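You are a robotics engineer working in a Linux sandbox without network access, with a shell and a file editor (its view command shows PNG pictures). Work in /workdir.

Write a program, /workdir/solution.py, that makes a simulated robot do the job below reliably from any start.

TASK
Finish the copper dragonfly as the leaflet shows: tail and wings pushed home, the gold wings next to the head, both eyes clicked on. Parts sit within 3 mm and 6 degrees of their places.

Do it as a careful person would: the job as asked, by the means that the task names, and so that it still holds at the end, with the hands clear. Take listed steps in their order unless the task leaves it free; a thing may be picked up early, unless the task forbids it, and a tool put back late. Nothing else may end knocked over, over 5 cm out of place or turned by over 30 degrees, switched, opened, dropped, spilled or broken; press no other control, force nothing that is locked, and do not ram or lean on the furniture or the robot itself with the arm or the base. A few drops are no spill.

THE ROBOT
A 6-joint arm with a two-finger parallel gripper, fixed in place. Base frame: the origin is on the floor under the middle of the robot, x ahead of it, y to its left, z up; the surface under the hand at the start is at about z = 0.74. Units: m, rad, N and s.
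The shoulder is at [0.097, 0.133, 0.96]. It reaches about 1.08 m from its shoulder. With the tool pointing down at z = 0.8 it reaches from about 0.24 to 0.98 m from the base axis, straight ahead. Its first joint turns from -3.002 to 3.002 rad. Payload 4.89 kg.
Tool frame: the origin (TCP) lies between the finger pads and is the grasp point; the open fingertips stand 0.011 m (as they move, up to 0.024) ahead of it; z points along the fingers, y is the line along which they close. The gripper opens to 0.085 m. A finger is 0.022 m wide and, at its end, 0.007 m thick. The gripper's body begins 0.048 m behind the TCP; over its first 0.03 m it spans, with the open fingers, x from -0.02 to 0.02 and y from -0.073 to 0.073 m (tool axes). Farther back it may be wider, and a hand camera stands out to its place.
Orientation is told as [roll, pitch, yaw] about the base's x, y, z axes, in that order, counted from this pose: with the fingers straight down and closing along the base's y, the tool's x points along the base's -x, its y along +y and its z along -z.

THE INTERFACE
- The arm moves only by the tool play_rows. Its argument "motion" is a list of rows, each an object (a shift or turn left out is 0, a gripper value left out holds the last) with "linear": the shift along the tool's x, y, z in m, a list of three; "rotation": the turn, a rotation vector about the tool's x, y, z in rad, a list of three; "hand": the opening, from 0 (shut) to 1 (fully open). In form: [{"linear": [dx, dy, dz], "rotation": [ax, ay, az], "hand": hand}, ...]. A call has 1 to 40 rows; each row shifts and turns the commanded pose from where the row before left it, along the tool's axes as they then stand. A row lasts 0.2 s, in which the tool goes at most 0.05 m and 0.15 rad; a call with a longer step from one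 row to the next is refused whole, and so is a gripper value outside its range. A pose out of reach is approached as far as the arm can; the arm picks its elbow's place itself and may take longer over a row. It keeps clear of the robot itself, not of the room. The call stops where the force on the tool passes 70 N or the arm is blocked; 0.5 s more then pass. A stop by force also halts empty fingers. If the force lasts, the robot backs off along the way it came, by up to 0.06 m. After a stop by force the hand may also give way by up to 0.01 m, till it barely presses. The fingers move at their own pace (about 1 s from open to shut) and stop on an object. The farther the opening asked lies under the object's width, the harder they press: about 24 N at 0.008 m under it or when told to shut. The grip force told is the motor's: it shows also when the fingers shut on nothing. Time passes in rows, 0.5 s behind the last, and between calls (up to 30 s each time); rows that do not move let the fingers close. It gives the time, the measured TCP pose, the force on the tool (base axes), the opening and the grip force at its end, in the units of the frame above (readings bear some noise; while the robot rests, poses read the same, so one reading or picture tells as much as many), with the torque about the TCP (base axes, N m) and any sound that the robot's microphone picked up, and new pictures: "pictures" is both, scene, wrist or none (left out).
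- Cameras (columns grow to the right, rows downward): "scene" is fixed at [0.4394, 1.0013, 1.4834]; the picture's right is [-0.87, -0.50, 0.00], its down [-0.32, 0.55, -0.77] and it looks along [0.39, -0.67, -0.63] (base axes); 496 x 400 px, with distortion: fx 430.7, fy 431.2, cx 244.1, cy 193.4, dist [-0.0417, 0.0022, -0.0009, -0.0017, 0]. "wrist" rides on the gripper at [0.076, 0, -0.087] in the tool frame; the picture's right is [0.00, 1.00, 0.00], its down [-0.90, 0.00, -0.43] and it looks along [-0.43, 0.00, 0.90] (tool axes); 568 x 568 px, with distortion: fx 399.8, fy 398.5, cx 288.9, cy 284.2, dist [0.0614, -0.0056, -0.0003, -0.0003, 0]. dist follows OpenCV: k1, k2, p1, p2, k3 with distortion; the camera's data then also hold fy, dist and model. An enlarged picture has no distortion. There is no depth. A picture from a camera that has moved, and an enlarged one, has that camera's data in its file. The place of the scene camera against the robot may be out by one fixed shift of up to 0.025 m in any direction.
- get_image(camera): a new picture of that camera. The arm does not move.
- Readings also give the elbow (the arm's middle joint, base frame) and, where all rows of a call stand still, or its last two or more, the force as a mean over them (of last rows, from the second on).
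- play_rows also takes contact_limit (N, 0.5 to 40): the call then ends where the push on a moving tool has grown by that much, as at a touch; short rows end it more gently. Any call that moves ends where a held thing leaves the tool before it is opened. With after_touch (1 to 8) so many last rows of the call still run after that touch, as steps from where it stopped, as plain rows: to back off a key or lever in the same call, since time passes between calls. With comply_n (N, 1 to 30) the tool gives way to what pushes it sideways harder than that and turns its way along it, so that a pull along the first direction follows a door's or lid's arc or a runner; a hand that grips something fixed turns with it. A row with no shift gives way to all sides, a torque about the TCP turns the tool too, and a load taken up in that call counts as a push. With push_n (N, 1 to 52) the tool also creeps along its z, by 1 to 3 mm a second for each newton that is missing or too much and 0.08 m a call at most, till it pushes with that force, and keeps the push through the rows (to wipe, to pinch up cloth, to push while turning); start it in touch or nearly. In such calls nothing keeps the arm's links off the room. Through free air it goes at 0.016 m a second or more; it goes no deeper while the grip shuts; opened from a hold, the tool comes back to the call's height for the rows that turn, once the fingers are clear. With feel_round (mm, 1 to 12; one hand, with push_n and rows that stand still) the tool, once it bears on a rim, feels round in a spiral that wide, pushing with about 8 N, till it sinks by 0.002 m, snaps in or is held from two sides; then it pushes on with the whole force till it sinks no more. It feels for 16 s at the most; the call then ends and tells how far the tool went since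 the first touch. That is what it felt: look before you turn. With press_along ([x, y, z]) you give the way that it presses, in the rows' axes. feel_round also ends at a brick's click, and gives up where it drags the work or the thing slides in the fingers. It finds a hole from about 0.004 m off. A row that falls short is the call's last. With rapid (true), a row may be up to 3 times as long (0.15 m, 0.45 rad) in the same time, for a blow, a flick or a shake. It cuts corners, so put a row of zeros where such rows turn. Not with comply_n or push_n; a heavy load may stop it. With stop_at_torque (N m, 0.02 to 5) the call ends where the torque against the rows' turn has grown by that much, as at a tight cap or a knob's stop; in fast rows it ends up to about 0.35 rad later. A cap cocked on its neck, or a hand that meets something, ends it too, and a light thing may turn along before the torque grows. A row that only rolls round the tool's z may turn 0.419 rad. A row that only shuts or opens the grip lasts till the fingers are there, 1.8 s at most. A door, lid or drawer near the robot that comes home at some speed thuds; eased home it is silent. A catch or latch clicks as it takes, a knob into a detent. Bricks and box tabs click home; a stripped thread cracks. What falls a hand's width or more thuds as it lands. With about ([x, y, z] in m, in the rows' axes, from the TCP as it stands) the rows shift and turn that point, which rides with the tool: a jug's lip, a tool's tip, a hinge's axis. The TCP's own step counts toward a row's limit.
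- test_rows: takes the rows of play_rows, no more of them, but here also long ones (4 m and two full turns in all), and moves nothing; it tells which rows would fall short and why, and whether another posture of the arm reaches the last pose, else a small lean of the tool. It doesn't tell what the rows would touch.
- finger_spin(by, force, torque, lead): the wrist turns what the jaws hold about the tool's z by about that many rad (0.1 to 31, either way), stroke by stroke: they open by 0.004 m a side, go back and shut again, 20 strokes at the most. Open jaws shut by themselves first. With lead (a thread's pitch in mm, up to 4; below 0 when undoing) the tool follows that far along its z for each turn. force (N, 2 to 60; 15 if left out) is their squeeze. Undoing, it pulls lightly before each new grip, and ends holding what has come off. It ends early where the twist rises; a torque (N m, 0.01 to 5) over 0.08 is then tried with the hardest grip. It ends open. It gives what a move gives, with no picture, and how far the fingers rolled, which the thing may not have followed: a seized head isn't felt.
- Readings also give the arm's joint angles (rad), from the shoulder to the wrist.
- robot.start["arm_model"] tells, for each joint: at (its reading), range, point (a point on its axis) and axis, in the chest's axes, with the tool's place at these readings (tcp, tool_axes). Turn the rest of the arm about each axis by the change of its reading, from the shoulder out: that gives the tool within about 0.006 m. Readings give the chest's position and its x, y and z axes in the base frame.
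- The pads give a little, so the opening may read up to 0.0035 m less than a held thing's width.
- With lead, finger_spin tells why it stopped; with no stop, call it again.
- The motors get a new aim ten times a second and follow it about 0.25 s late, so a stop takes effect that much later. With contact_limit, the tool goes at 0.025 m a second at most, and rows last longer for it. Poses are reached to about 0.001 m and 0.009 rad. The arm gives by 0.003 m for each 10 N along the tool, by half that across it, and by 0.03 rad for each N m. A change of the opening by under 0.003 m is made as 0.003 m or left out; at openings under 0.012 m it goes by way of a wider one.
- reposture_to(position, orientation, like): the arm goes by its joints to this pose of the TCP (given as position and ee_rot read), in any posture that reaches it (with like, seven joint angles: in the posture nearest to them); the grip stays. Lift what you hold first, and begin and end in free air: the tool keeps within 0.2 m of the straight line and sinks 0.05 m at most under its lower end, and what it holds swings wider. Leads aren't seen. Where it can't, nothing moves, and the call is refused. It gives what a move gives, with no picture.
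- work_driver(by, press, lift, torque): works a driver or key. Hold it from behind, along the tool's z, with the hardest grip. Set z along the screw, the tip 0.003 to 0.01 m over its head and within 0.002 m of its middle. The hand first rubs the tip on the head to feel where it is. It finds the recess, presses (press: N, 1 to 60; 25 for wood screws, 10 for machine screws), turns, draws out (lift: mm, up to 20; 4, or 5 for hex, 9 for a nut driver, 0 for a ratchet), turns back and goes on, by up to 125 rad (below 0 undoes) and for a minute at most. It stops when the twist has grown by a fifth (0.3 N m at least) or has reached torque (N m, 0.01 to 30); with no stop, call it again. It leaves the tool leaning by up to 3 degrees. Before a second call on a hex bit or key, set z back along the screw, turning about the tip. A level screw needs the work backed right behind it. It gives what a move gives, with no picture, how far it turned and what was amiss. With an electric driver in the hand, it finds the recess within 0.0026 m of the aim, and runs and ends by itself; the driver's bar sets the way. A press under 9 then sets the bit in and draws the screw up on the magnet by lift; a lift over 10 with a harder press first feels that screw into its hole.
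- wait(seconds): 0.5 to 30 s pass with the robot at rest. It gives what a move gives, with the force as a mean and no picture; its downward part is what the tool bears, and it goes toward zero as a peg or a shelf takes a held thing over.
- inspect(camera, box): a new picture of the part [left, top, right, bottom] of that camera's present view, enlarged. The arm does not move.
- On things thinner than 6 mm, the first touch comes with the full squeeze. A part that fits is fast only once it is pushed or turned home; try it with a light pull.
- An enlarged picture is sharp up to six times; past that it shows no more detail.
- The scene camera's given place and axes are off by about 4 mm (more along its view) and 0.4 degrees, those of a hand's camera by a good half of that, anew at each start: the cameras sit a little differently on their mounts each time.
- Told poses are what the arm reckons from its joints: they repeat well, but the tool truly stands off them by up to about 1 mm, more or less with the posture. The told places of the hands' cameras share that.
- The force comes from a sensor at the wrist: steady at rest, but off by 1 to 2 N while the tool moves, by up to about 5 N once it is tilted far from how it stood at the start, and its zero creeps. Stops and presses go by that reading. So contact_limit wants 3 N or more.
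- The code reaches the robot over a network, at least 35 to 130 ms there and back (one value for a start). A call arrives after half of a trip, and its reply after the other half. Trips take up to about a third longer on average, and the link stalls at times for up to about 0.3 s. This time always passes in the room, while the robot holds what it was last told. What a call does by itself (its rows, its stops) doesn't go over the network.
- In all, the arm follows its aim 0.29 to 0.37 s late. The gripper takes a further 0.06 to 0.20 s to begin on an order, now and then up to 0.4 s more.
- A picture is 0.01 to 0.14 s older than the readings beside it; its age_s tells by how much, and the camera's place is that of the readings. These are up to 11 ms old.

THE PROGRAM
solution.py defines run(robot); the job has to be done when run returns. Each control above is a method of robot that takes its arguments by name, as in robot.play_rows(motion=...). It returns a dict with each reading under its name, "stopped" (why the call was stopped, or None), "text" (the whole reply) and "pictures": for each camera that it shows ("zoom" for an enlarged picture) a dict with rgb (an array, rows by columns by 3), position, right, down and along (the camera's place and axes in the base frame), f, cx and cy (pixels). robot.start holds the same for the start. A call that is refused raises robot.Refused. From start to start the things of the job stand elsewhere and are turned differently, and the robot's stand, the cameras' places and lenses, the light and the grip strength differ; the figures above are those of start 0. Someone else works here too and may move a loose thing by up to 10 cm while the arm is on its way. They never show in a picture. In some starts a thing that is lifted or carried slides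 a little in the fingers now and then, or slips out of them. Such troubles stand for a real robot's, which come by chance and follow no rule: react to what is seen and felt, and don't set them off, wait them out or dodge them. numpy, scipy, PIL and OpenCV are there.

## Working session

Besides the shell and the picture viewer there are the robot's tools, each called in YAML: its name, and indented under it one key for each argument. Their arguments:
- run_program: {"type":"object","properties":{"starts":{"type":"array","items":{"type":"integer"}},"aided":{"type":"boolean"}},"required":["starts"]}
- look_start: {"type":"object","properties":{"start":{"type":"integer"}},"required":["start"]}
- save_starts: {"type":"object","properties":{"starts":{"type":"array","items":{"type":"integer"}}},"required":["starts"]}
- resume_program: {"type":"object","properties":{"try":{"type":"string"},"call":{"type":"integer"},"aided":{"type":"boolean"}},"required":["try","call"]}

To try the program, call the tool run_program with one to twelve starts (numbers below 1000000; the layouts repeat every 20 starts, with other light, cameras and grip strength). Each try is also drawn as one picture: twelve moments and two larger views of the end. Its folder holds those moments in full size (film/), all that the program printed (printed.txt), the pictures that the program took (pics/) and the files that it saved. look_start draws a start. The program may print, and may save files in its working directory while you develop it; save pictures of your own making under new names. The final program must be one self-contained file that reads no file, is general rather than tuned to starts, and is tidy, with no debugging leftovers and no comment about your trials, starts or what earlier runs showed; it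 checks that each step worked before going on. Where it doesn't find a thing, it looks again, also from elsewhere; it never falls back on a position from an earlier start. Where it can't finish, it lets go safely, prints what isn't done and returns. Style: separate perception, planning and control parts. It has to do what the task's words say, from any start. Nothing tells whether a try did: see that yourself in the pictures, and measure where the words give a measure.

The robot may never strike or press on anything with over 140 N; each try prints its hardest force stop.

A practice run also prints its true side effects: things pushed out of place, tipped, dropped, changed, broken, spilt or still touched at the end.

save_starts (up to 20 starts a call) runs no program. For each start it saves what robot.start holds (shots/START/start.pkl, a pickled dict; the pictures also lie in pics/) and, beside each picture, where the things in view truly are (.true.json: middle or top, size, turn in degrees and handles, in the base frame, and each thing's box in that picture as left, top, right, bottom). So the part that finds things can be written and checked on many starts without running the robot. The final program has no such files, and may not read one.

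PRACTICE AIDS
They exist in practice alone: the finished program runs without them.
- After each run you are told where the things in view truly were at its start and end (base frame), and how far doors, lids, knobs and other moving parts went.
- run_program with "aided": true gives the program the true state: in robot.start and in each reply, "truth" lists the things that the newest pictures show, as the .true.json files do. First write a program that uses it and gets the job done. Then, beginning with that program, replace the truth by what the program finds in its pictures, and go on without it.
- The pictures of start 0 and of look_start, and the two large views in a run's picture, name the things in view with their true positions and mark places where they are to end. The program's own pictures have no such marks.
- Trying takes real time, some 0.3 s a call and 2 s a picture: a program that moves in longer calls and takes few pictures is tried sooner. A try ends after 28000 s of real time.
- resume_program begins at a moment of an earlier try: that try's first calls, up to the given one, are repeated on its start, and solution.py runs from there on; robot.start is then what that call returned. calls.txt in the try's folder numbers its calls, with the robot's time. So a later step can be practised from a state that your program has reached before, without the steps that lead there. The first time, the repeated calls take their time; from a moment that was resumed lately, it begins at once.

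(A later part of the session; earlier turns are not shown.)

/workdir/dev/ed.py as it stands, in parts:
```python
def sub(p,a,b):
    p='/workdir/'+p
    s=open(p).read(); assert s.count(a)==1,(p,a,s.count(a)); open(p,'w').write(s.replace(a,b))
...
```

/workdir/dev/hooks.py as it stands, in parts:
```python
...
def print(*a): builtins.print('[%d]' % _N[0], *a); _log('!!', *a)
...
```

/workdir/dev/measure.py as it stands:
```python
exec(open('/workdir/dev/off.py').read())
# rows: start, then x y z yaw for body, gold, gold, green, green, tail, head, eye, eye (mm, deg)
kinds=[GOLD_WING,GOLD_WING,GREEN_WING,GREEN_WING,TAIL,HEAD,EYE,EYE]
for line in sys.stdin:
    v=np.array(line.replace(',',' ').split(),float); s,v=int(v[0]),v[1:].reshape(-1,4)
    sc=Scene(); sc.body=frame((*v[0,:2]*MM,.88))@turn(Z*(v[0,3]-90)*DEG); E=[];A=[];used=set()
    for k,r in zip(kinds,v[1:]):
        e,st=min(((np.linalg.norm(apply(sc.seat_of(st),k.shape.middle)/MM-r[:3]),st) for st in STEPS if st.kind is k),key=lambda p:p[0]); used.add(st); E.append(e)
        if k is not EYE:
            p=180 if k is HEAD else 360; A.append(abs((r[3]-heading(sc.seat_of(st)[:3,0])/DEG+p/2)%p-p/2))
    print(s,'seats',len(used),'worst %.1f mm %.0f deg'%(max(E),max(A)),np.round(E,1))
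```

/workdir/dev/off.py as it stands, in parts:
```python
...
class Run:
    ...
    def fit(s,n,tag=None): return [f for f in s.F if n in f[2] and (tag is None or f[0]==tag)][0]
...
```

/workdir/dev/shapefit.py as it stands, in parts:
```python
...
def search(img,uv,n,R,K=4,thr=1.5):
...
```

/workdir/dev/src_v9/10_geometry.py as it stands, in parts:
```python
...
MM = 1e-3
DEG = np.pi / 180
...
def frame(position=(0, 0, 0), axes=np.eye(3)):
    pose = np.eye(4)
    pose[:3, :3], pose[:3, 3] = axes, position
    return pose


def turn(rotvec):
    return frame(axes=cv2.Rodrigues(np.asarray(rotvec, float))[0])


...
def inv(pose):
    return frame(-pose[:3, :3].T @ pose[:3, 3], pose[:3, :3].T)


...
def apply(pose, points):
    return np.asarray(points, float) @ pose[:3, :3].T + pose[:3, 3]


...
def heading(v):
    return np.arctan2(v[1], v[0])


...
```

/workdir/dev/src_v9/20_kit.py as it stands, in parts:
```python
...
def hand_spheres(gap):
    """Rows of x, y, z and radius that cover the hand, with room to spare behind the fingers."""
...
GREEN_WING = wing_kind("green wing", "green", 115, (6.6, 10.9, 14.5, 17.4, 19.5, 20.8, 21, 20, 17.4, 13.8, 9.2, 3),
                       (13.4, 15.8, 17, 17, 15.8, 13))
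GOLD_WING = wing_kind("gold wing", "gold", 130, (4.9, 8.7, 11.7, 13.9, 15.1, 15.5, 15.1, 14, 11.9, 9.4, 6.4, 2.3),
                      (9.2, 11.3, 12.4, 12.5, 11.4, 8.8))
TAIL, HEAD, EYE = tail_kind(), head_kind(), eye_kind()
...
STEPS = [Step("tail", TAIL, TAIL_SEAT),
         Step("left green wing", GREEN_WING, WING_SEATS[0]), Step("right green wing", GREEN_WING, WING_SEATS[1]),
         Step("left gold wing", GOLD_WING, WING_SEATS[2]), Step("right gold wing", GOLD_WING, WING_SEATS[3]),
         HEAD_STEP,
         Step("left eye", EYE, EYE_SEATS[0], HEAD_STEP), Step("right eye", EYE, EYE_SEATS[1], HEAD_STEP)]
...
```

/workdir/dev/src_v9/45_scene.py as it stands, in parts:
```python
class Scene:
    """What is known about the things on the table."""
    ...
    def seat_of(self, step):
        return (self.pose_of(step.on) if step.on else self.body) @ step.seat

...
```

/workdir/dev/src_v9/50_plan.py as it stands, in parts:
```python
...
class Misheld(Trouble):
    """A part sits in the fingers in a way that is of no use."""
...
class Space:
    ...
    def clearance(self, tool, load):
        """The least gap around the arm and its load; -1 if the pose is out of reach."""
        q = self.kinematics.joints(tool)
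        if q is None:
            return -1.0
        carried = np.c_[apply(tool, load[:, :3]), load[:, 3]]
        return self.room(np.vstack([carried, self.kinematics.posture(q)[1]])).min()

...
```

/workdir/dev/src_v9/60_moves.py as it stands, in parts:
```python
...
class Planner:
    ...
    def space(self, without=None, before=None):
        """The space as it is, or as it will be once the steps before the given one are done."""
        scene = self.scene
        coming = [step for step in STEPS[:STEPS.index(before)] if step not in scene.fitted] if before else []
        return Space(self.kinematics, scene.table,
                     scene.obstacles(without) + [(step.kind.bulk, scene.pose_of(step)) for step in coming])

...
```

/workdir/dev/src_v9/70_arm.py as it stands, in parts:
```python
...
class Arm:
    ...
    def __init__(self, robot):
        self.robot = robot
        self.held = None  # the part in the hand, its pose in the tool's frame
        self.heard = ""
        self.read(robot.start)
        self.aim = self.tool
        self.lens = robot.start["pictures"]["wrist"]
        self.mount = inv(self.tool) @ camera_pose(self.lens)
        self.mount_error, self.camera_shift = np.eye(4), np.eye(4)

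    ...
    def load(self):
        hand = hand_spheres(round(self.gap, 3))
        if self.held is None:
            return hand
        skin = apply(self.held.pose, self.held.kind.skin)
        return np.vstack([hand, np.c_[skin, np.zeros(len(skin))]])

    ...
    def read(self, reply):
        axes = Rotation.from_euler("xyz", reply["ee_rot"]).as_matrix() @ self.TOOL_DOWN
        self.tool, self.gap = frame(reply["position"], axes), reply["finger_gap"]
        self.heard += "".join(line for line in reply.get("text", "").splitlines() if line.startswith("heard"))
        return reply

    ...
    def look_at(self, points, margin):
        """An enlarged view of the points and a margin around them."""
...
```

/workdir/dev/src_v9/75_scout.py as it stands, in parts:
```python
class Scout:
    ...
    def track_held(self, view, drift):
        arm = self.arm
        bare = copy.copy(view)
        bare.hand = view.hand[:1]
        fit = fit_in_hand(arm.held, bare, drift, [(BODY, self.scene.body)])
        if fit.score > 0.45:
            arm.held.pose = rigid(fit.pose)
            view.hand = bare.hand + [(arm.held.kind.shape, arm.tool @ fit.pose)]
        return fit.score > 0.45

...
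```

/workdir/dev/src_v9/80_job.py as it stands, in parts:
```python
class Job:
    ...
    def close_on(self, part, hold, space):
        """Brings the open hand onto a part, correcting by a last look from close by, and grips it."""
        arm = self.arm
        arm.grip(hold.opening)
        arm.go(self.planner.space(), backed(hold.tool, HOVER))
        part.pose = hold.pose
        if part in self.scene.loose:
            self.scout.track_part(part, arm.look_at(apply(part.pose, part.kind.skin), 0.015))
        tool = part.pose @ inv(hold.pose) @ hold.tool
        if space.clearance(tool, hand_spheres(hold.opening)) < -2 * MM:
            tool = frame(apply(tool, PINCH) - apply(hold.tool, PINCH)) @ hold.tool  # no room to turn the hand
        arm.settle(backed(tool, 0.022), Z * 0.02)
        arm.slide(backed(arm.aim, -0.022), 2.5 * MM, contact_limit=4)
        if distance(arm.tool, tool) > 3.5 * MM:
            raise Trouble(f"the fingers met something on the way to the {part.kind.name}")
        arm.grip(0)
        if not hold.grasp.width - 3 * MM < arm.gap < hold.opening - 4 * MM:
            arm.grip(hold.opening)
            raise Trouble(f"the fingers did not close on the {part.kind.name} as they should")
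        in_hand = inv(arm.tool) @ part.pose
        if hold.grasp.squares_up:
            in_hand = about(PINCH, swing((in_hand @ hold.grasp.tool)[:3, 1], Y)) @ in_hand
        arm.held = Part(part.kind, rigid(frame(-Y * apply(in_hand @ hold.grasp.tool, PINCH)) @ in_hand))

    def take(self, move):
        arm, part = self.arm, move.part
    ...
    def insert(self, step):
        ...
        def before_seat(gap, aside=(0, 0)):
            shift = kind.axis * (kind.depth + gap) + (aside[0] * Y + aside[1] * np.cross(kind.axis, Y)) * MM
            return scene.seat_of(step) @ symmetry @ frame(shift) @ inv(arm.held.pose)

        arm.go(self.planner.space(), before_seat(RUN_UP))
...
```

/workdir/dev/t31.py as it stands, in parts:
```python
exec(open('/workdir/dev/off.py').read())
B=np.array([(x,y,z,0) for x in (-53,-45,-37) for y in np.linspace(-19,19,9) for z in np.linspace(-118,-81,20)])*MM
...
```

```bash
cd /workdir && python dev/measure.py <<'EOF'
115 913 111 817 -162, 986 162 905 28, 825 111 905 -173, 995 107 903 3, 850 60 903 -147, 943 18 900 -72, 899 155 887 18, 886 151 904 0, 912 159 904 0
135 913 111 817 -162, 825 111 905 -173, 985 163 905 29, 995 106 903 3, 850 60 903 -147, 943 18 900 -72, 899 155 887 -162, 886 151 904 0, 912 159 904 0
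103 708 150 817 101, 750 72 905 -68, 718 237 905 90, 694 69 903 -94, 664 218 903 116, 612 130 900 -168, 753 159 887 -78, 750 172 904 0, 756 146 904 0
89 843 142 817 -158, 911 198 905 33, 755 135 905 -169, 925 143 903 8, 784 86 903 -143, 880 51 899 -67, 826 184 887 22, 813 179 904 0, 838 189 904 0
90 827 177 817 5, 913 159 905 -6, 746 143 905 -164, 748 199 903 171, 900 214 903 20, 818 275 900 95, 831 132 887 5, 845 133 904 0, 818 130 904 0
91 707 182 817 -114, 648 116 905 -125, 717 270 905 77, 766 239 903 51, 703 100 903 -99, 797 142 899 -24, 665 201 887 65, 660 188 904 0, 671 213 904 0
93 600 140 817 -86, 567 222 905 105, 579 54 905 -97, 634 66 903 -72, 624 218 903 79, 697 147 899 5, 554 137 887 -86, 553 150 904 0, 555 123 904 0
74 781 137 817 14, 869 132 905 3, 706 90 905 -155, 700 147 903 179, 847 184 903 29, 757 232 899 104, 792 92 887 -166, 805 95 904 0, 779 89 904 0
77 900 -22 817 -99, 887 66 905 92, 860 -100 905 -110, 917 -101 903 -84, 941 49 903 66, 997 -37 899 -9, 855 -14 887 -100, 853 -28 904 0, 857 -1 904 0
78 960 85 817 -142, 1010 158 905 49, 877 55 905 -153, 1038 109 903 23, 919 15 903 -127, 1020 8 899 -52, 932 121 887 -143, 942 130 904 0, 921 113 904 0
79 954 170 817 14, 1042 164 905 3, 878 125 905 -156, 1020 217 903 29, 873 181 903 179, 931 266 899 103, 965 126 887 -166, 978 129 904 0, 951 123 904 0
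81 807 -29 817 -160, 877 25 905 31, 719 -33 905 -171, 746 -84 903 -145, 889 -31 903 5, 841 -121 899 -69, 791 14 887 20, 804 18 904 0, 779 9 904 0
EOF
```

```text
115 seats 8 worst 2.9 mm 1 deg [2.9 2.2 2.4 1.9 1.5 0.6 0.5 0.5]
135 seats 8 worst 2.6 mm 0 deg [2.2 2.6 2.2 1.9 1.5 0.6 0.5 0.5]
103 seats 8 worst 2.5 mm 1 deg [2.5 2.1 2.4 1.9 2.1 0.6 0.6 0.6]
89 seats 8 worst 2.6 mm 1 deg [2.3 2.3 2.2 1.9 2.6 0.9 0.7 0.8]
90 seats 8 worst 2.6 mm 1 deg [2.6 2.2 2.5 2.2 2.  1.  0.9 0.5]
91 seats 8 worst 2.7 mm 1 deg [2.4 2.4 2.3 2.2 2.7 0.6 0.7 0.6]
93 seats 8 worst 2.4 mm 1 deg [2.4 2.4 2.2 2.  2.3 0.6 0.4 0.4]
74 seats 8 worst 2.5 mm 0 deg [2.4 2.5 2.  1.8 2.5 0.6 0.7 0.3]
77 seats 8 worst 2.7 mm 1 deg [2.7 2.2 1.8 2.2 2.6 1.  0.6 0.6]
78 seats 8 worst 2.4 mm 1 deg [2.4 2.4 2.1 1.9 2.3 0.6 0.6 0.3]
79 seats 8 worst 3.0 mm 1 deg [2.3 2.8 1.8 2.1 3.  0.8 0.5 1.4]
81 seats 8 worst 2.6 mm 1 deg [2.3 2.3 2.4 2.2 2.6 0.6 0.9 0.8]
```

run_program:
  starts: [100,102,84,85,86,87,88,92,76]
  aided: false

```text
start 100: the program ran to its end; ended at 750 s after 350 calls; force stops 0; side effects: none; picture: runs/036_start100/film.png
truly, at the start (base frame, m): dragonfly body middle [0.787, 0.286, 0.817], turned -178.0 degrees; narrow gold wing middle [0.734, 0.567, 0.774], turned 71.0 degrees; narrow gold wing middle [0.74, -0.013, 0.774], turned -55.0 degrees; broad green wing middle [0.812, 0.532, 0.774], turned 71.0 degrees; broad green wing middle [0.806, 0.042, 0.774], turned -55.0 degrees; jointed tail middle [0.877, 0.088, 0.774], turned -55.0 degrees; dragonfly head middle [0.874, 0.38, 0.754], turned -180.0 degrees; bead eye middle [0.684, 0.275, 0.748], turned 151.0 degrees; bead eye middle [0.651, 0.22, 0.748], turned 22.0 degrees; tail board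 middle [0.805, 0.038, 0.757], turned -55.0 degrees
truly, at the end (base frame, m): dragonfly body middle [0.787, 0.286, 0.817], turned -178.0 degrees; narrow gold wing middle [0.871, 0.315, 0.905], turned 13.0 degrees; narrow gold wing middle [0.703, 0.31, 0.905], turned 171.0 degrees; broad green wing middle [0.712, 0.255, 0.903], turned -164.0 degrees; broad green wing middle [0.864, 0.258, 0.903], turned -13.0 degrees; jointed tail middle [0.791, 0.188, 0.899], turned -88.0 degrees; dragonfly head middle [0.786, 0.332, 0.887], turned 1.0 degrees; bead eye middle [0.799, 0.332, 0.904], turned 150.0 degrees; bead eye middle [0.772, 0.332, 0.904], turned 120.0 degrees; head board middle [0.81, 0.535, 0.756], turned -109.0 degrees; tail board middle [0.805, 0.038, 0.757], turned -55.0 degrees; dragonfly leaflet middle [1.082, 0.578, 0.873], turned -91.0 degrees
The dragonfly is finished.

start 102: the program ran to its end; ended at 704 s after 302 calls; force stops 0; side effects: none; picture: runs/036_start102/film.png
truly, at the start (base frame, m): dragonfly body middle [0.693, 0.253, 0.817], turned -10.0 degrees; narrow gold wing middle [0.554, 0.491, 0.774], turned 106.0 degrees; narrow gold wing middle [0.666, 0.003, 0.774], turned -72.0 degrees; broad green wing middle [0.638, 0.507, 0.774], turned 106.0 degrees; broad green wing middle [0.745, 0.036, 0.774], turned -72.0 degrees; jointed tail middle [0.826, 0.06, 0.774], turned -72.0 degrees; dragonfly head middle [0.729, 0.363, 0.752], turned 11.0 degrees; bead eye middle [0.487, 0.285, 0.748], turned -7.0 degrees; bead eye middle [0.529, 0.307, 0.748], turned 158.0 degrees
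truly, at the end (base frame, m): dragonfly body middle [0.693, 0.253, 0.817], turned -10.0 degrees; narrow gold wing middle [0.606, 0.241, 0.905], turned -179.0 degrees; narrow gold wing middle [0.772, 0.212, 0.905], turned -21.0 degrees; broad green wing middle [0.623, 0.295, 0.903], turned 155.0 degrees; broad green wing middle [0.773, 0.269, 0.903], turned 5.0 degrees; jointed tail middle [0.709, 0.349, 0.899], turned 81.0 degrees; dragonfly head middle [0.685, 0.208, 0.887], turned -9.0 degrees; bead eye middle [0.672, 0.21, 0.904], turned 98.0 degrees; bead eye middle [0.699, 0.205, 0.904], turned -54.0 degrees; tail board middle [0.743, 0.033, 0.757], turned -72.0 degrees; head board middle [0.635, 0.509, 0.756], turned -74.0 degrees
The dragonfly is finished.

start 84: the program ran to its end; ended at 1122 s after 491 calls; force stops 0; side effects: none; picture: runs/036_start84/film.png
truly, at the start (base frame, m): dragonfly body middle [0.756, -0.017, 0.817], turned -107.0 degrees; narrow gold wing middle [0.522, 0.256, 0.774], turned 93.0 degrees; narrow gold wing middle [0.651, -0.217, 0.774], turned -96.0 degrees; broad green wing middle [0.607, 0.252, 0.774], turned 93.0 degrees; broad green wing middle [0.736, -0.219, 0.774], turned -96.0 degrees; jointed tail middle [0.821, -0.23, 0.774], turned -96.0 degrees; dragonfly head middle [0.701, 0.235, 0.772], turned -78.0 degrees; bead eye middle [0.624, -0.066, 0.748], turned 16.0 degrees; bead eye middle [0.569, -0.068, 0.748], turned 30.0 degrees; tail board middle [0.734, -0.221, 0.757], turned -96.0 degrees
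truly, at the end (base frame, m): dragonfly body middle [0.756, -0.017, 0.817], turned -107.0 degrees; narrow gold wing middle [0.755, 0.071, 0.905], turned 84.0 degrees; narrow gold wing middle [0.705, -0.089, 0.905], turned -118.0 degrees; broad green wing middle [0.807, 0.047, 0.903], turned 57.0 degrees; broad green wing middle [0.762, -0.098, 0.903], turned -92.0 degrees; jointed tail middle [0.85, -0.045, 0.899], turned -16.0 degrees; dragonfly head middle [0.712, -0.004, 0.887], turned -107.0 degrees; bead eye middle [0.708, -0.016, 0.904], turned 162.0 degrees; bead eye middle [0.716, 0.009, 0.904], turned 149.0 degrees; tail board middle [0.734, -0.221, 0.757], turned -96.0 degrees; head board middle [0.605, 0.255, 0.756], turned -87.0 degrees; dragonfly leaflet middle [0.895, 0.345, 0.873], turned -88.0 degrees
Looking again, as a move was cut short.
Looking again, as the eye is not to be made out in the fingers.
Looking again, as the eye slipped out of the fingers.
Looking again, as the eye has turned in the fingers.
The dragonfly is finished.

start 85: the program ran to its end; ended at 711 s after 338 calls; force stops 0; side effects: none; picture: runs/036_start85/film.png
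truly, at the start (base frame, m): dragonfly body middle [0.823, 0.071, 0.817], turned -14.0 degrees; narrow gold wing middle [0.595, 0.397, 0.774], turned 112.0 degrees; narrow gold wing middle [0.763, -0.196, 0.774], turned -75.0 degrees; broad green wing middle [0.677, 0.421, 0.774], turned 112.0 degrees; broad green wing middle [0.843, -0.166, 0.774], turned -75.0 degrees; jointed tail middle [0.926, -0.147, 0.774], turned -75.0 degrees; dragonfly head middle [0.885, 0.306, 0.754], turned 94.0 degrees; bead eye middle [0.639, 0.122, 0.748], turned 62.0 degrees; bead eye middle [0.623, -0.024, 0.748], turned 63.0 degrees
truly, at the end (base frame, m): dragonfly body middle [0.823, 0.071, 0.817], turned -14.0 degrees; narrow gold wing middle [0.735, 0.065, 0.905], turned 177.0 degrees; narrow gold wing middle [0.898, 0.025, 0.905], turned -25.0 degrees; broad green wing middle [0.756, 0.118, 0.903], turned 151.0 degrees; broad green wing middle [0.904, 0.082, 0.903], turned 1.0 degrees; jointed tail middle [0.847, 0.166, 0.899], turned 76.0 degrees; dragonfly head middle [0.812, 0.026, 0.887], turned -14.0 degrees; bead eye middle [0.825, 0.023, 0.904], turned -159.0 degrees; bead eye middle [0.799, 0.029, 0.904], turned 14.0 degrees; tail board middle [0.842, -0.17, 0.757], turned -75.0 degrees
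Looking again, as the head is not where it was.
The dragonfly is finished.

start 86: the program ran to its end; ended at 853 s after 376 calls; force stops 0; side effects: none; picture: runs/036_start86/film.png
truly, at the start (base frame, m): dragonfly body middle [0.843, 0.141, 0.817], turned -3.0 degrees; narrow gold wing middle [0.608, 0.349, 0.774], turned 82.0 degrees; narrow gold wing middle [0.68, -0.079, 0.774], turned -102.0 degrees; broad green wing middle [0.691, 0.33, 0.774], turned 82.0 degrees; broad green wing middle [0.765, -0.089, 0.774], turned -102.0 degrees; jointed tail middle [0.848, -0.109, 0.774], turned -102.0 degrees; dragonfly head middle [0.796, 0.294, 0.772], turned 131.0 degrees; bead eye middle [0.685, 0.154, 0.748], turned 113.0 degrees; bead eye middle [0.608, 0.139, 0.748], turned 16.0 degrees; head board middle [0.689, 0.333, 0.756], turned -98.0 degrees; tail board middle [0.762, -0.091, 0.757], turned -102.0 degrees
truly, at the end (base frame, m): dragonfly body middle [0.843, 0.141, 0.817], turned -3.0 degrees; narrow gold wing middle [0.758, 0.12, 0.905], turned -172.0 degrees; narrow gold wing middle [0.926, 0.109, 0.905], turned -14.0 degrees; broad green wing middle [0.921, 0.167, 0.903], turned 12.0 degrees; broad green wing middle [0.769, 0.176, 0.903], turned 161.0 degrees; jointed tail middle [0.849, 0.239, 0.9], turned 87.0 degrees; dragonfly head middle [0.841, 0.095, 0.887], turned -3.0 degrees; bead eye middle [0.827, 0.096, 0.904], turned -118.0 degrees; bead eye middle [0.854, 0.095, 0.904], turned -138.0 degrees; tail board middle [0.762, -0.091, 0.757], turned -102.0 degrees; head board middle [0.689, 0.333, 0.756], turned -98.0 degrees
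Looking again, as the eye slipped out of the fingers.
The dragonfly is finished.

start 87: the program ran to its end; ended at 684 s after 328 calls; force stops 0; side effects: none; picture: runs/036_start87/film.png
truly, at the start (base frame, m): dragonfly body middle [0.878, 0.198, 0.817], turned -157.0 degrees; narrow gold wing middle [0.686, 0.455, 0.774], turned 95.0 degrees; narrow gold wing middle [0.729, -0.013, 0.774], turned -98.0 degrees; broad green wing middle [0.771, 0.456, 0.774], turned 95.0 degrees; broad green wing middle [0.814, -0.017, 0.774], turned -98.0 degrees; jointed tail middle [0.898, -0.032, 0.774], turned -98.0 degrees; dragonfly head middle [0.906, 0.366, 0.754], turned 81.0 degrees; bead eye middle [0.605, 0.209, 0.748], turned -135.0 degrees; bead eye middle [0.726, 0.141, 0.748], turned -99.0 degrees; tail board middle [0.811, -0.019, 0.757], turned -98.0 degrees
truly, at the end (base frame, m): dragonfly body middle [0.878, 0.198, 0.817], turned -157.0 degrees; narrow gold wing middle [0.945, 0.256, 0.905], turned 35.0 degrees; narrow gold wing middle [0.79, 0.19, 0.905], turned -168.0 degrees; broad green wing middle [0.96, 0.201, 0.903], turned 8.0 degrees; broad green wing middle [0.82, 0.141, 0.903], turned -142.0 degrees; jointed tail middle [0.918, 0.109, 0.899], turned -66.0 degrees; dragonfly head middle [0.86, 0.24, 0.887], turned 23.0 degrees; bead eye middle [0.872, 0.246, 0.904], turned 60.0 degrees; bead eye middle [0.848, 0.235, 0.904], turned -71.0 degrees; head board middle [0.768, 0.458, 0.756], turned -84.0 degrees; tail board middle [0.811, -0.019, 0.757], turned -98.0 degrees; dragonfly leaflet middle [1.059, 0.589, 0.873], turned -93.0 degrees
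Looking again, as the gold wing slipped out of the fingers.
The dragonfly is finished.

start 88: the program ran to its end; ended at 989 s after 427 calls; force stops 0; side effects: none; picture: runs/036_start88/film.png
truly, at the start (base frame, m): dragonfly body middle [0.718, 0.137, 0.817], turned 98.0 degrees; narrow gold wing middle [0.497, 0.43, 0.774], turned 89.0 degrees; narrow gold wing middle [0.685, -0.088, 0.774], turned -104.0 degrees; broad green wing middle [0.581, 0.421, 0.774], turned 89.0 degrees; broad green wing middle [0.769, -0.102, 0.774], turned -104.0 degrees; jointed tail middle [0.851, -0.125, 0.774], turned -104.0 degrees; dragonfly head middle [0.756, 0.27, 0.754], turned -12.0 degrees; bead eye middle [0.588, 0.114, 0.748], turned -9.0 degrees; bead eye middle [0.493, 0.073, 0.748], turned -151.0 degrees; tail board middle [0.766, -0.104, 0.757], turned -104.0 degrees
truly, at the end (base frame, m): dragonfly body middle [0.718, 0.137, 0.817], turned 98.0 degrees; narrow gold wing middle [0.756, 0.058, 0.905], turned -71.0 degrees; narrow gold wing middle [0.733, 0.224, 0.905], turned 87.0 degrees; broad green wing middle [0.699, 0.058, 0.903], turned -97.0 degrees; broad green wing middle [0.678, 0.208, 0.903], turned 113.0 degrees; jointed tail middle [0.621, 0.123, 0.899], turned -171.0 degrees; dragonfly head middle [0.764, 0.144, 0.887], turned -82.0 degrees; bead eye middle [0.765, 0.13, 0.904], turned -13.0 degrees; bead eye middle [0.762, 0.157, 0.904], turned 63.0 degrees; tail board middle [0.766, -0.104, 0.757], turned -104.0 degrees; dragonfly leaflet middle [0.954, 0.428, 0.873], turned -77.0 degrees; head board middle [0.578, 0.423, 0.756], turned -91.0 degrees
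Looking again, as the head slipped out of the fingers.
The dragonfly is finished.

start 92: the program ran to its end; ended at 682 s after 307 calls; force stops 0; side effects: none; picture: runs/036_start92/film.png
truly, at the start (base frame, m): dragonfly body middle [0.658, 0.241, 0.817], turned 142.0 degrees; narrow gold wing middle [0.602, 0.463, 0.774], turned 100.0 degrees; narrow gold wing middle [0.549, -0.002, 0.774], turned -108.0 degrees; broad green wing middle [0.687, 0.471, 0.774], turned 100.0 degrees; broad green wing middle [0.632, -0.021, 0.774], turned -108.0 degrees; jointed tail middle [0.712, -0.049, 0.774], turned -108.0 degrees; dragonfly head middle [0.796, 0.477, 0.772], turned 61.0 degrees; bead eye middle [0.515, 0.343, 0.748], turned -130.0 degrees; bead eye middle [0.521, 0.158, 0.748], turned 79.0 degrees; tail board middle [0.629, -0.022, 0.757], turned -108.0 degrees
truly, at the end (base frame, m): dragonfly body middle [0.658, 0.242, 0.817], turned 142.0 degrees; narrow gold wing middle [0.608, 0.315, 0.905], turned 131.0 degrees; narrow gold wing middle [0.74, 0.21, 0.905], turned -27.0 degrees; broad green wing middle [0.58, 0.265, 0.903], turned 157.0 degrees; broad green wing middle [0.699, 0.171, 0.903], turned -53.0 degrees; jointed tail middle [0.597, 0.164, 0.899], turned -128.0 degrees; dragonfly head middle [0.686, 0.278, 0.887], turned -39.0 degrees; bead eye middle [0.697, 0.269, 0.904], turned -158.0 degrees; bead eye middle [0.676, 0.286, 0.904], turned -162.0 degrees; head board middle [0.685, 0.473, 0.756], turned -80.0 degrees; dragonfly leaflet middle [1.005, 0.418, 0.873], turned -77.0 degrees; tail board middle [0.629, -0.022, 0.757], turned -108.0 degrees
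The dragonfly is finished.

start 76: the program ran to its end; ended at 678 s after 293 calls; force stops 0; side effects: none; picture: runs/036_start76/film.png
truly, at the start (base frame, m): dragonfly body middle [0.633, 0.311, 0.817], turned 87.0 degrees; narrow gold wing middle [0.589, 0.517, 0.774], turned 106.0 degrees; narrow gold wing middle [0.57, -0.057, 0.774], turned -94.0 degrees; broad green wing middle [0.673, 0.533, 0.774], turned 106.0 degrees; broad green wing middle [0.655, -0.056, 0.774], turned -94.0 degrees; jointed tail middle [0.739, -0.065, 0.774], turned -94.0 degrees; dragonfly head middle [0.787, 0.353, 0.754], turned 38.0 degrees; bead eye middle [0.488, 0.227, 0.748], turned 16.0 degrees; bead eye middle [0.624, 0.106, 0.748], turned 15.0 degrees
truly, at the end (base frame, m): dragonfly body middle [0.634, 0.311, 0.817], turned 87.0 degrees; narrow gold wing middle [0.656, 0.226, 0.905], turned -82.0 degrees; narrow gold wing middle [0.664, 0.394, 0.905], turned 76.0 degrees; broad green wing middle [0.608, 0.389, 0.903], turned 102.0 degrees; broad green wing middle [0.601, 0.236, 0.903], turned -107.0 degrees; jointed tail middle [0.536, 0.316, 0.899], turned 178.0 degrees; dragonfly head middle [0.68, 0.309, 0.887], turned 88.0 degrees; bead eye middle [0.679, 0.295, 0.904], turned 163.0 degrees; bead eye middle [0.68, 0.322, 0.904], turned -133.0 degrees; head board middle [0.67, 0.535, 0.756], turned -74.0 degrees; dragonfly leaflet middle [0.979, 0.542, 0.873], turned -78.0 degrees; tail board middle [0.652, -0.059, 0.757], turned -94.0 degrees
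The dragonfly is finished.
```

```bash
cd /workdir && python dev/measure.py <<'EOF'
100 787 286 817 -178, 871 315 905 13, 703 310 905 171, 712 255 903 -164, 864 258 903 -13, 791 188 899 -88, 786 332 887 1, 799 332 904 0, 772 332 904 0
102 693 253 817 -10, 606 241 905 -179, 772 212 905 -21, 623 295 903 155, 773 269 903 5, 709 349 899 81, 685 208 887 -9, 672 210 904 0, 699 205 904 0
84 756 -17 817 -107, 755 71 905 84, 705 -89 905 -118, 807 47 903 57, 762 -98 903 -92, 850 -45 899 -16, 712 -4 887 -107, 708 -16 904 0, 716 9 904 0
85 823 71 817 -14, 735 65 905 177, 898 25 905 -25, 756 118 903 151, 904 82 903 1, 847 166 899 76, 812 26 887 -14, 825 23 904 0, 799 29 904 0
86 843 141 817 -3, 758 120 905 -172, 926 109 905 -14, 921 167 903 12, 769 176 903 161, 849 239 900 87, 841 95 887 -3, 827 96 904 0, 854 95 904 0
87 878 198 817 -157, 945 256 905 35, 790 190 905 -168, 960 201 903 8, 820 141 903 -142, 918 109 899 -66, 860 240 887 23, 872 246 904 0, 848 235 904 0
88 718 137 817 98, 756 58 905 -71, 733 224 905 87, 699 58 903 -97, 678 208 903 113, 621 123 899 -171, 764 144 887 -82, 765 130 904 0, 762 157 904 0
92 658 242 817 142, 608 315 905 131, 740 210 905 -27, 580 265 903 157, 699 171 903 -53, 597 164 899 -128, 686 278 887 -39, 697 269 904 0, 676 286 904 0
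76 634 311 817 87, 656 226 905 -82, 664 394 905 76, 608 389 903 102, 601 236 903 -107, 536 316 899 178, 680 309 887 88, 679 295 904 0, 680 322 904 0
EOF
python - <<'EOF'
import glob,json,numpy as np,cv2
d='/workdir/runs/036_start84'
calls=[l.split() for l in open(d+'/calls.txt')]
g=[int(c[0]) for c in calls if c[-1]=='get_image']; print(g); n=g[6]
pc=[c[0] for c in calls if c[-1] in('inspect','get_image')]
fs=dict(zip(pc,sorted(glob.glob(d+'/pics/*.png'))[-len(pc):])); ims=[]
for c in calls[n-24:n+1]:
    f=fs.get(c[0]); j=f and json.load(open(f[:-4]+'.json'))
    print(*c,*((f.split('/')[-1],np.round(j['position'],3),np.round(j['along'],2)) if f else ()))
    if f: ims.append(cv2.resize(cv2.imread(f),(360,360)))
ims=(ims[-5:]+[0*ims[0]]*5)[:5]
ends=[cv2.resize(cv2.imread(sorted(glob.glob(r+'/pics/*.png'))[-1]),(360,360)) for r in ['/workdir/runs/035_start81']+sorted(glob.glob('/workdir/runs/036_*'))]
cv2.imwrite('/workdir/pics/a.png',np.vstack([np.hstack(ims),np.hstack(ends[:5]),np.hstack(ends[5:])]))
EOF
```

```text
100 seats 8 worst 2.8 mm 1 deg [2.8 2.2 2.3 2.3 2.6 0.8 0.5 0.6]
102 seats 8 worst 2.7 mm 1 deg [2.2 2.7 2.1 2.  2.4 0.6 0.4 0.8]
84 seats 8 worst 2.6 mm 1 deg [2.2 2.5 2.1 1.9 2.6 0.7 0.5 0.4]
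85 seats 8 worst 2.5 mm 0 deg [2.3 2.2 2.1 2.1 2.5 0.6 0.3 0.7]
86 seats 8 worst 2.7 mm 1 deg [2.5 2.7 2.3 2.4 2.  0.6 0.4 0.7]
87 seats 8 worst 3.1 mm 1 deg [2.5 2.3 2.3 1.9 3.1 0.6 0.6 0.5]
88 seats 8 worst 2.5 mm 1 deg [2.1 2.3 1.9 1.9 2.5 0.9 0.5 0.5]
92 seats 8 worst 3.1 mm 1 deg [2.4 2.7 1.9 2.3 3.1 0.6 1.  0.7]
76 seats 8 worst 2.6 mm 1 deg [2.2 2.6 2.3 2.3 2.6 0.6 0.4 0.7]
[3, 5, 7, 9, 11, 13, 297, 299, 301, 303, 305, 307, 332, 334, 336, 338, 340, 342, 368, 370, 372, 374, 376, 378, 416, 418, 420, 422, 424, 426]
274 571.9 s play_rows
275 572.0 s inspect 315_zoom.png [0.754 0.072 1.026] [-0.22 -0.36 -0.91]
276 586.0 s play_rows
277 586.9 s play_rows
278 587.8 s play_rows
279 588.8 s play_rows
280 593.7 s play_rows
281 593.8 s inspect 322_zoom.png [0.769 0.075 1.008] [-0.32 -0.38 -0.87]
282 610.4 s play_rows
283 611.5 s play_rows
284 611.7 s inspect 325_zoom.png [0.775 0.087 1.011] [-0.39 -0.5  -0.77]
285 625.7 s play_rows
286 626.6 s play_rows
287 627.6 s play_rows
288 628.5 s play_rows
289 633.9 s play_rows
290 634.0 s inspect 332_zoom.png [0.809 0.099 0.946] [-0.66 -0.62 -0.43]
291 640.3 s play_rows
292 641.6 s play_rows
293 641.7 s inspect 335_zoom.png [0.817 0.082 0.953] [-0.76 -0.52 -0.4 ]
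294 659.9 s play_rows
295 664.3 s play_rows
296 670.9 s play_rows
297 671.0 s get_image 340_wrist.png [ 0.519 -0.133  1.33 ] [ 0.41 -0.11 -0.91]
298 674.2 s play_rows
```

View /workdir/pics/a.png

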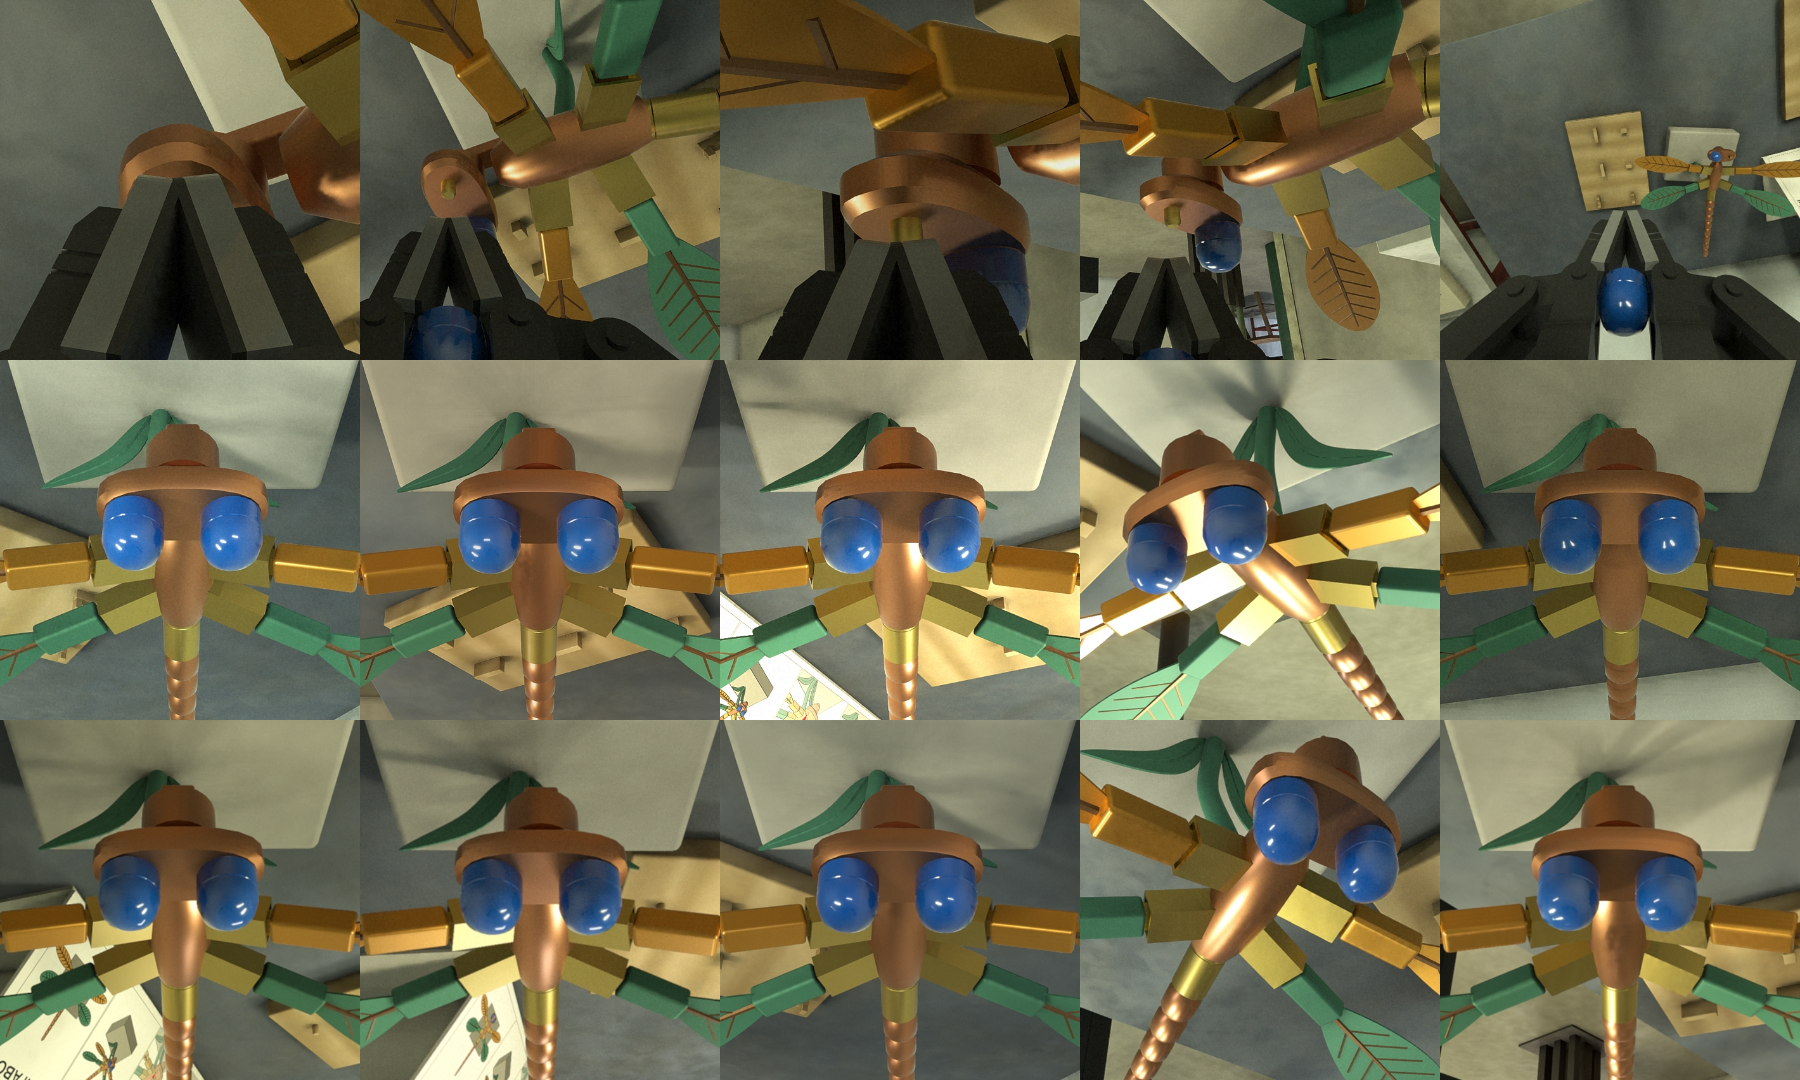

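```bash
cd /workdir && python - <<'EOF'
import glob,re,numpy as np
D=[]
for f in sorted(glob.glob('runs/02[5-9]_*/log.txt')+glob.glob('runs/030_*/log.txt')):
    w=None
    for l in open(f):
        m=re.search(r'TAKE (\D+) (\d+).* w (\d+)',l)
        if m: k,w=m[1]+m[2],float(m[3])
        m=re.search(r'^\[(\d+)\]   held (\w+) s=(\S+).*gap (\S+)',l)
        if m and w: D.append((round(float(m[4])-w,1),f.split('/')[1],m[1],k,m[2],m[3]))
D.sort(); print(len(D)); [print(d) for d in D[:12]]
EOF
cat > /tmp/e.py <<'EOF'
exec(open('dev/ed.py').read())
sub('src/70_arm.py','''        self.heard = ""
''','''        self.held_width = 0.0
        self.heard = ""
''')
sub('src/75_scout.py','''        arm = self.arm
        view = arm.look_at(np.vstack''','''        arm = self.arm
        if arm.gap < arm.held_width - 4 * MM:
            raise Misheld(f"the {arm.held.kind.name} has slid off the pads")
        view = arm.look_at(np.vstack''')
J='src/80_job.py'
sub(J,'''PINCH)) @ in_hand))
''','''PINCH)) @ in_hand))
        arm.held_width = hold.grasp.width
''')
sub(J,'''            return scene.seat_of(step) @ symmetry @ frame(shift) @ inv(arm.held.pose)
''','''            tool = scene.seat_of(step) @ symmetry @ frame(shift) @ inv(arm.held.pose)
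            if self.planner.space().clearance(tool, hand_spheres(round(arm.gap, 3))) < -MM:
                raise Misheld(f"the {step.name} has turned in the fingers")
            return tool
''')
EOF
python /tmp/e.py; cat > dev/measure.py <<'EOF'
exec(open('/workdir/dev/off.py').read())
# rows: start, then x y z yaw for body, gold, gold, green, green, tail, head, eye, eye (mm, deg)
# 'raw' takes the rounded body pose as told; 'fit' lets it vary within its rounding to suit the head and eyes only
kinds=[GOLD_WING,GOLD_WING,GREEN_WING,GREEN_WING,TAIL,HEAD,EYE,EYE]
def errors(v,d):
    sc=Scene(); sc.body=frame((*(v[0,:2]+d[:2])*MM,.88))@turn(Z*(v[0,3]+d[2]-90)*DEG); E=[];A=[];used=set();ax=[]
    for k,r in zip(kinds,v[1:]):
        e,st=min(((r[:3]-apply(sc.seat_of(st),k.shape.middle)/MM,st) for st in STEPS if st.kind is k),key=lambda p:np.linalg.norm(p[0])); used.add(st); E.append(np.linalg.norm(e)); ax.append(e@sc.seat_of(st)[:3,:3]@k.axis)
        if k is not EYE:
            p=180 if k is HEAD else 360; A.append(abs((r[3]-heading(sc.seat_of(st)[:3,0])/DEG+p/2)%p-p/2))
    return np.array(E),max(A),len(used),np.abs(ax).max()
for line in sys.stdin:
    v=np.array(line.replace(',',' ').split(),float); s,v=int(v[0]),v[1:].reshape(-1,4)
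    raw=errors(v,np.zeros(3)); fit=min((errors(v,np.array(d)) for d in itertools.product((-.4,-.2,0,.2,.4),repeat=3)),key=lambda r:(r[0][5:]**2).sum())
    print(s,'seats',raw[2],'raw worst %.1f mm %.0f deg, along the seat %.1f | fit worst %.1f'%(raw[0].max(),raw[1],raw[3],fit[0].max()))
EOF
python dev/measure.py <<'EOF'
79 954 170 817 14, 1042 164 905 3, 878 125 905 -156, 1020 217 903 29, 873 181 903 179, 931 266 899 103, 965 126 887 -166, 978 129 904 0, 951 123 904 0
87 878 198 817 -157, 945 256 905 35, 790 190 905 -168, 960 201 903 8, 820 141 903 -142, 918 109 899 -66, 860 240 887 23, 872 246 904 0, 848 235 904 0
92 658 242 817 142, 608 315 905 131, 740 210 905 -27, 580 265 903 157, 699 171 903 -53, 597 164 899 -128, 686 278 887 -39, 697 269 904 0, 676 286 904 0
EOF
grep -h "fitted tail" runs/030_*/log.txt | python -c "
import sys,re,numpy as np
A=np.array([np.array(' '.join(re.findall(r'\[([^\]]*)\]',l)[2:]).split(),float) for l in sys.stdin]); print(len(A),A.mean(0).round(2),A.max(0),A.min(0))"; python -c "
import json,glob; d=json.load(open(sorted(glob.glob('/workdir/shots/1/pics/*scene*.true.json'))[0])); d=d if isinstance(d,list) else d.get('things',d); print([t for t in d if 'head' in t['name'] or 'jointed' in t['name']][:2])" | cut -c1-900
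```

```text
957
(-9.0, '030_start44', '311', 'eye0', 'True', '0.77')
(-1.7, '028_start2', '101', 'head44', 'False', '0.46')
(-1.6, '028_start7', '431', 'head100', 'False', '0.48')
(-1.2, '028_start16', '369', 'tail45', 'True', '0.92')
(-1.2, '028_start16', '372', 'tail45', 'True', '0.88')
(-1.1, '028_start2', '141', 'tail0', 'True', '0.84')
(-1.1, '028_start2', '144', 'tail0', 'True', '0.79')
(-1.1, '028_start2', '148', 'tail0', 'True', '0.72')
(-1.1, '029_start15', '169', 'tail0', 'True', '0.90')
(-1.1, '029_start15', '173', 'tail0', 'True', '0.90')
(-1.1, '029_start15', '177', 'tail0', 'True', '0.92')
(-1.1, '030_start45', '66', 'tail0', 'True', '0.88')
79 seats 8 raw worst 3.0 mm 1 deg, along the seat 1.2 | fit worst 2.9
87 seats 8 raw worst 3.1 mm 1 deg, along the seat 0.7 | fit worst 2.6
92 seats 8 raw worst 3.1 mm 1 deg, along the seat 1.4 | fit worst 2.9
80 [0.52 0.01 0.   0.   1.06 0.1 ] [ 0.8  0.1 -0.  -0.   2.2  0.9] [ 0.2 -0.1 -0.  -0.   0.2 -0.9]
[{'name': 'jointed tail', 'centre': [0.799, -0.284, 0.774], 'size': [0.14, 0.015, 0.015], 'yaw': -102.0, 'tilt': 0, 'foot_top_z': [0.766, 0.781], 'box': [256, 134, 286, 155]}, {'name': 'dragonfly head', 'centre': [0.846, 0.262, 0.752], 'size': [0.05, 0.024, 0.029], 'yaw': -136.0, 'tilt': 87, 'foot_top_z': [0.737, 0.766], 'box': [128, 260, 151, 276]}]
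```

```bash
cd /workdir && ls && md5sum solution.py dev/final_v9.py && cat src/*.py > /tmp/v10.py && diff dev/final_v9.py /tmp/v10.py
```

```text
dev
pics
runs
shots
solution.py
src
start0
eaebb628b06db7e51aa580524068b06d  solution.py
eaebb628b06db7e51aa580524068b06d  dev/final_v9.py
1471a1472
>         self.held_width = 0.0
1790a1792,1793
>         if arm.gap < arm.held_width - 4 * MM:
>             raise Misheld(f"the {arm.held.kind.name} has slid off the pads")
1834a1838
>         arm.held_width = hold.grasp.width
1926c1930,1933
<             return scene.seat_of(step) @ symmetry @ frame(shift) @ inv(arm.held.pose)
---
>             tool = scene.seat_of(step) @ symmetry @ frame(shift) @ inv(arm.held.pose)
>             if self.planner.space().clearance(tool, hand_spheres(round(arm.gap, 3))) < -MM:
>                 raise Misheld(f"the {step.name} has turned in the fingers")
>             return tool
```

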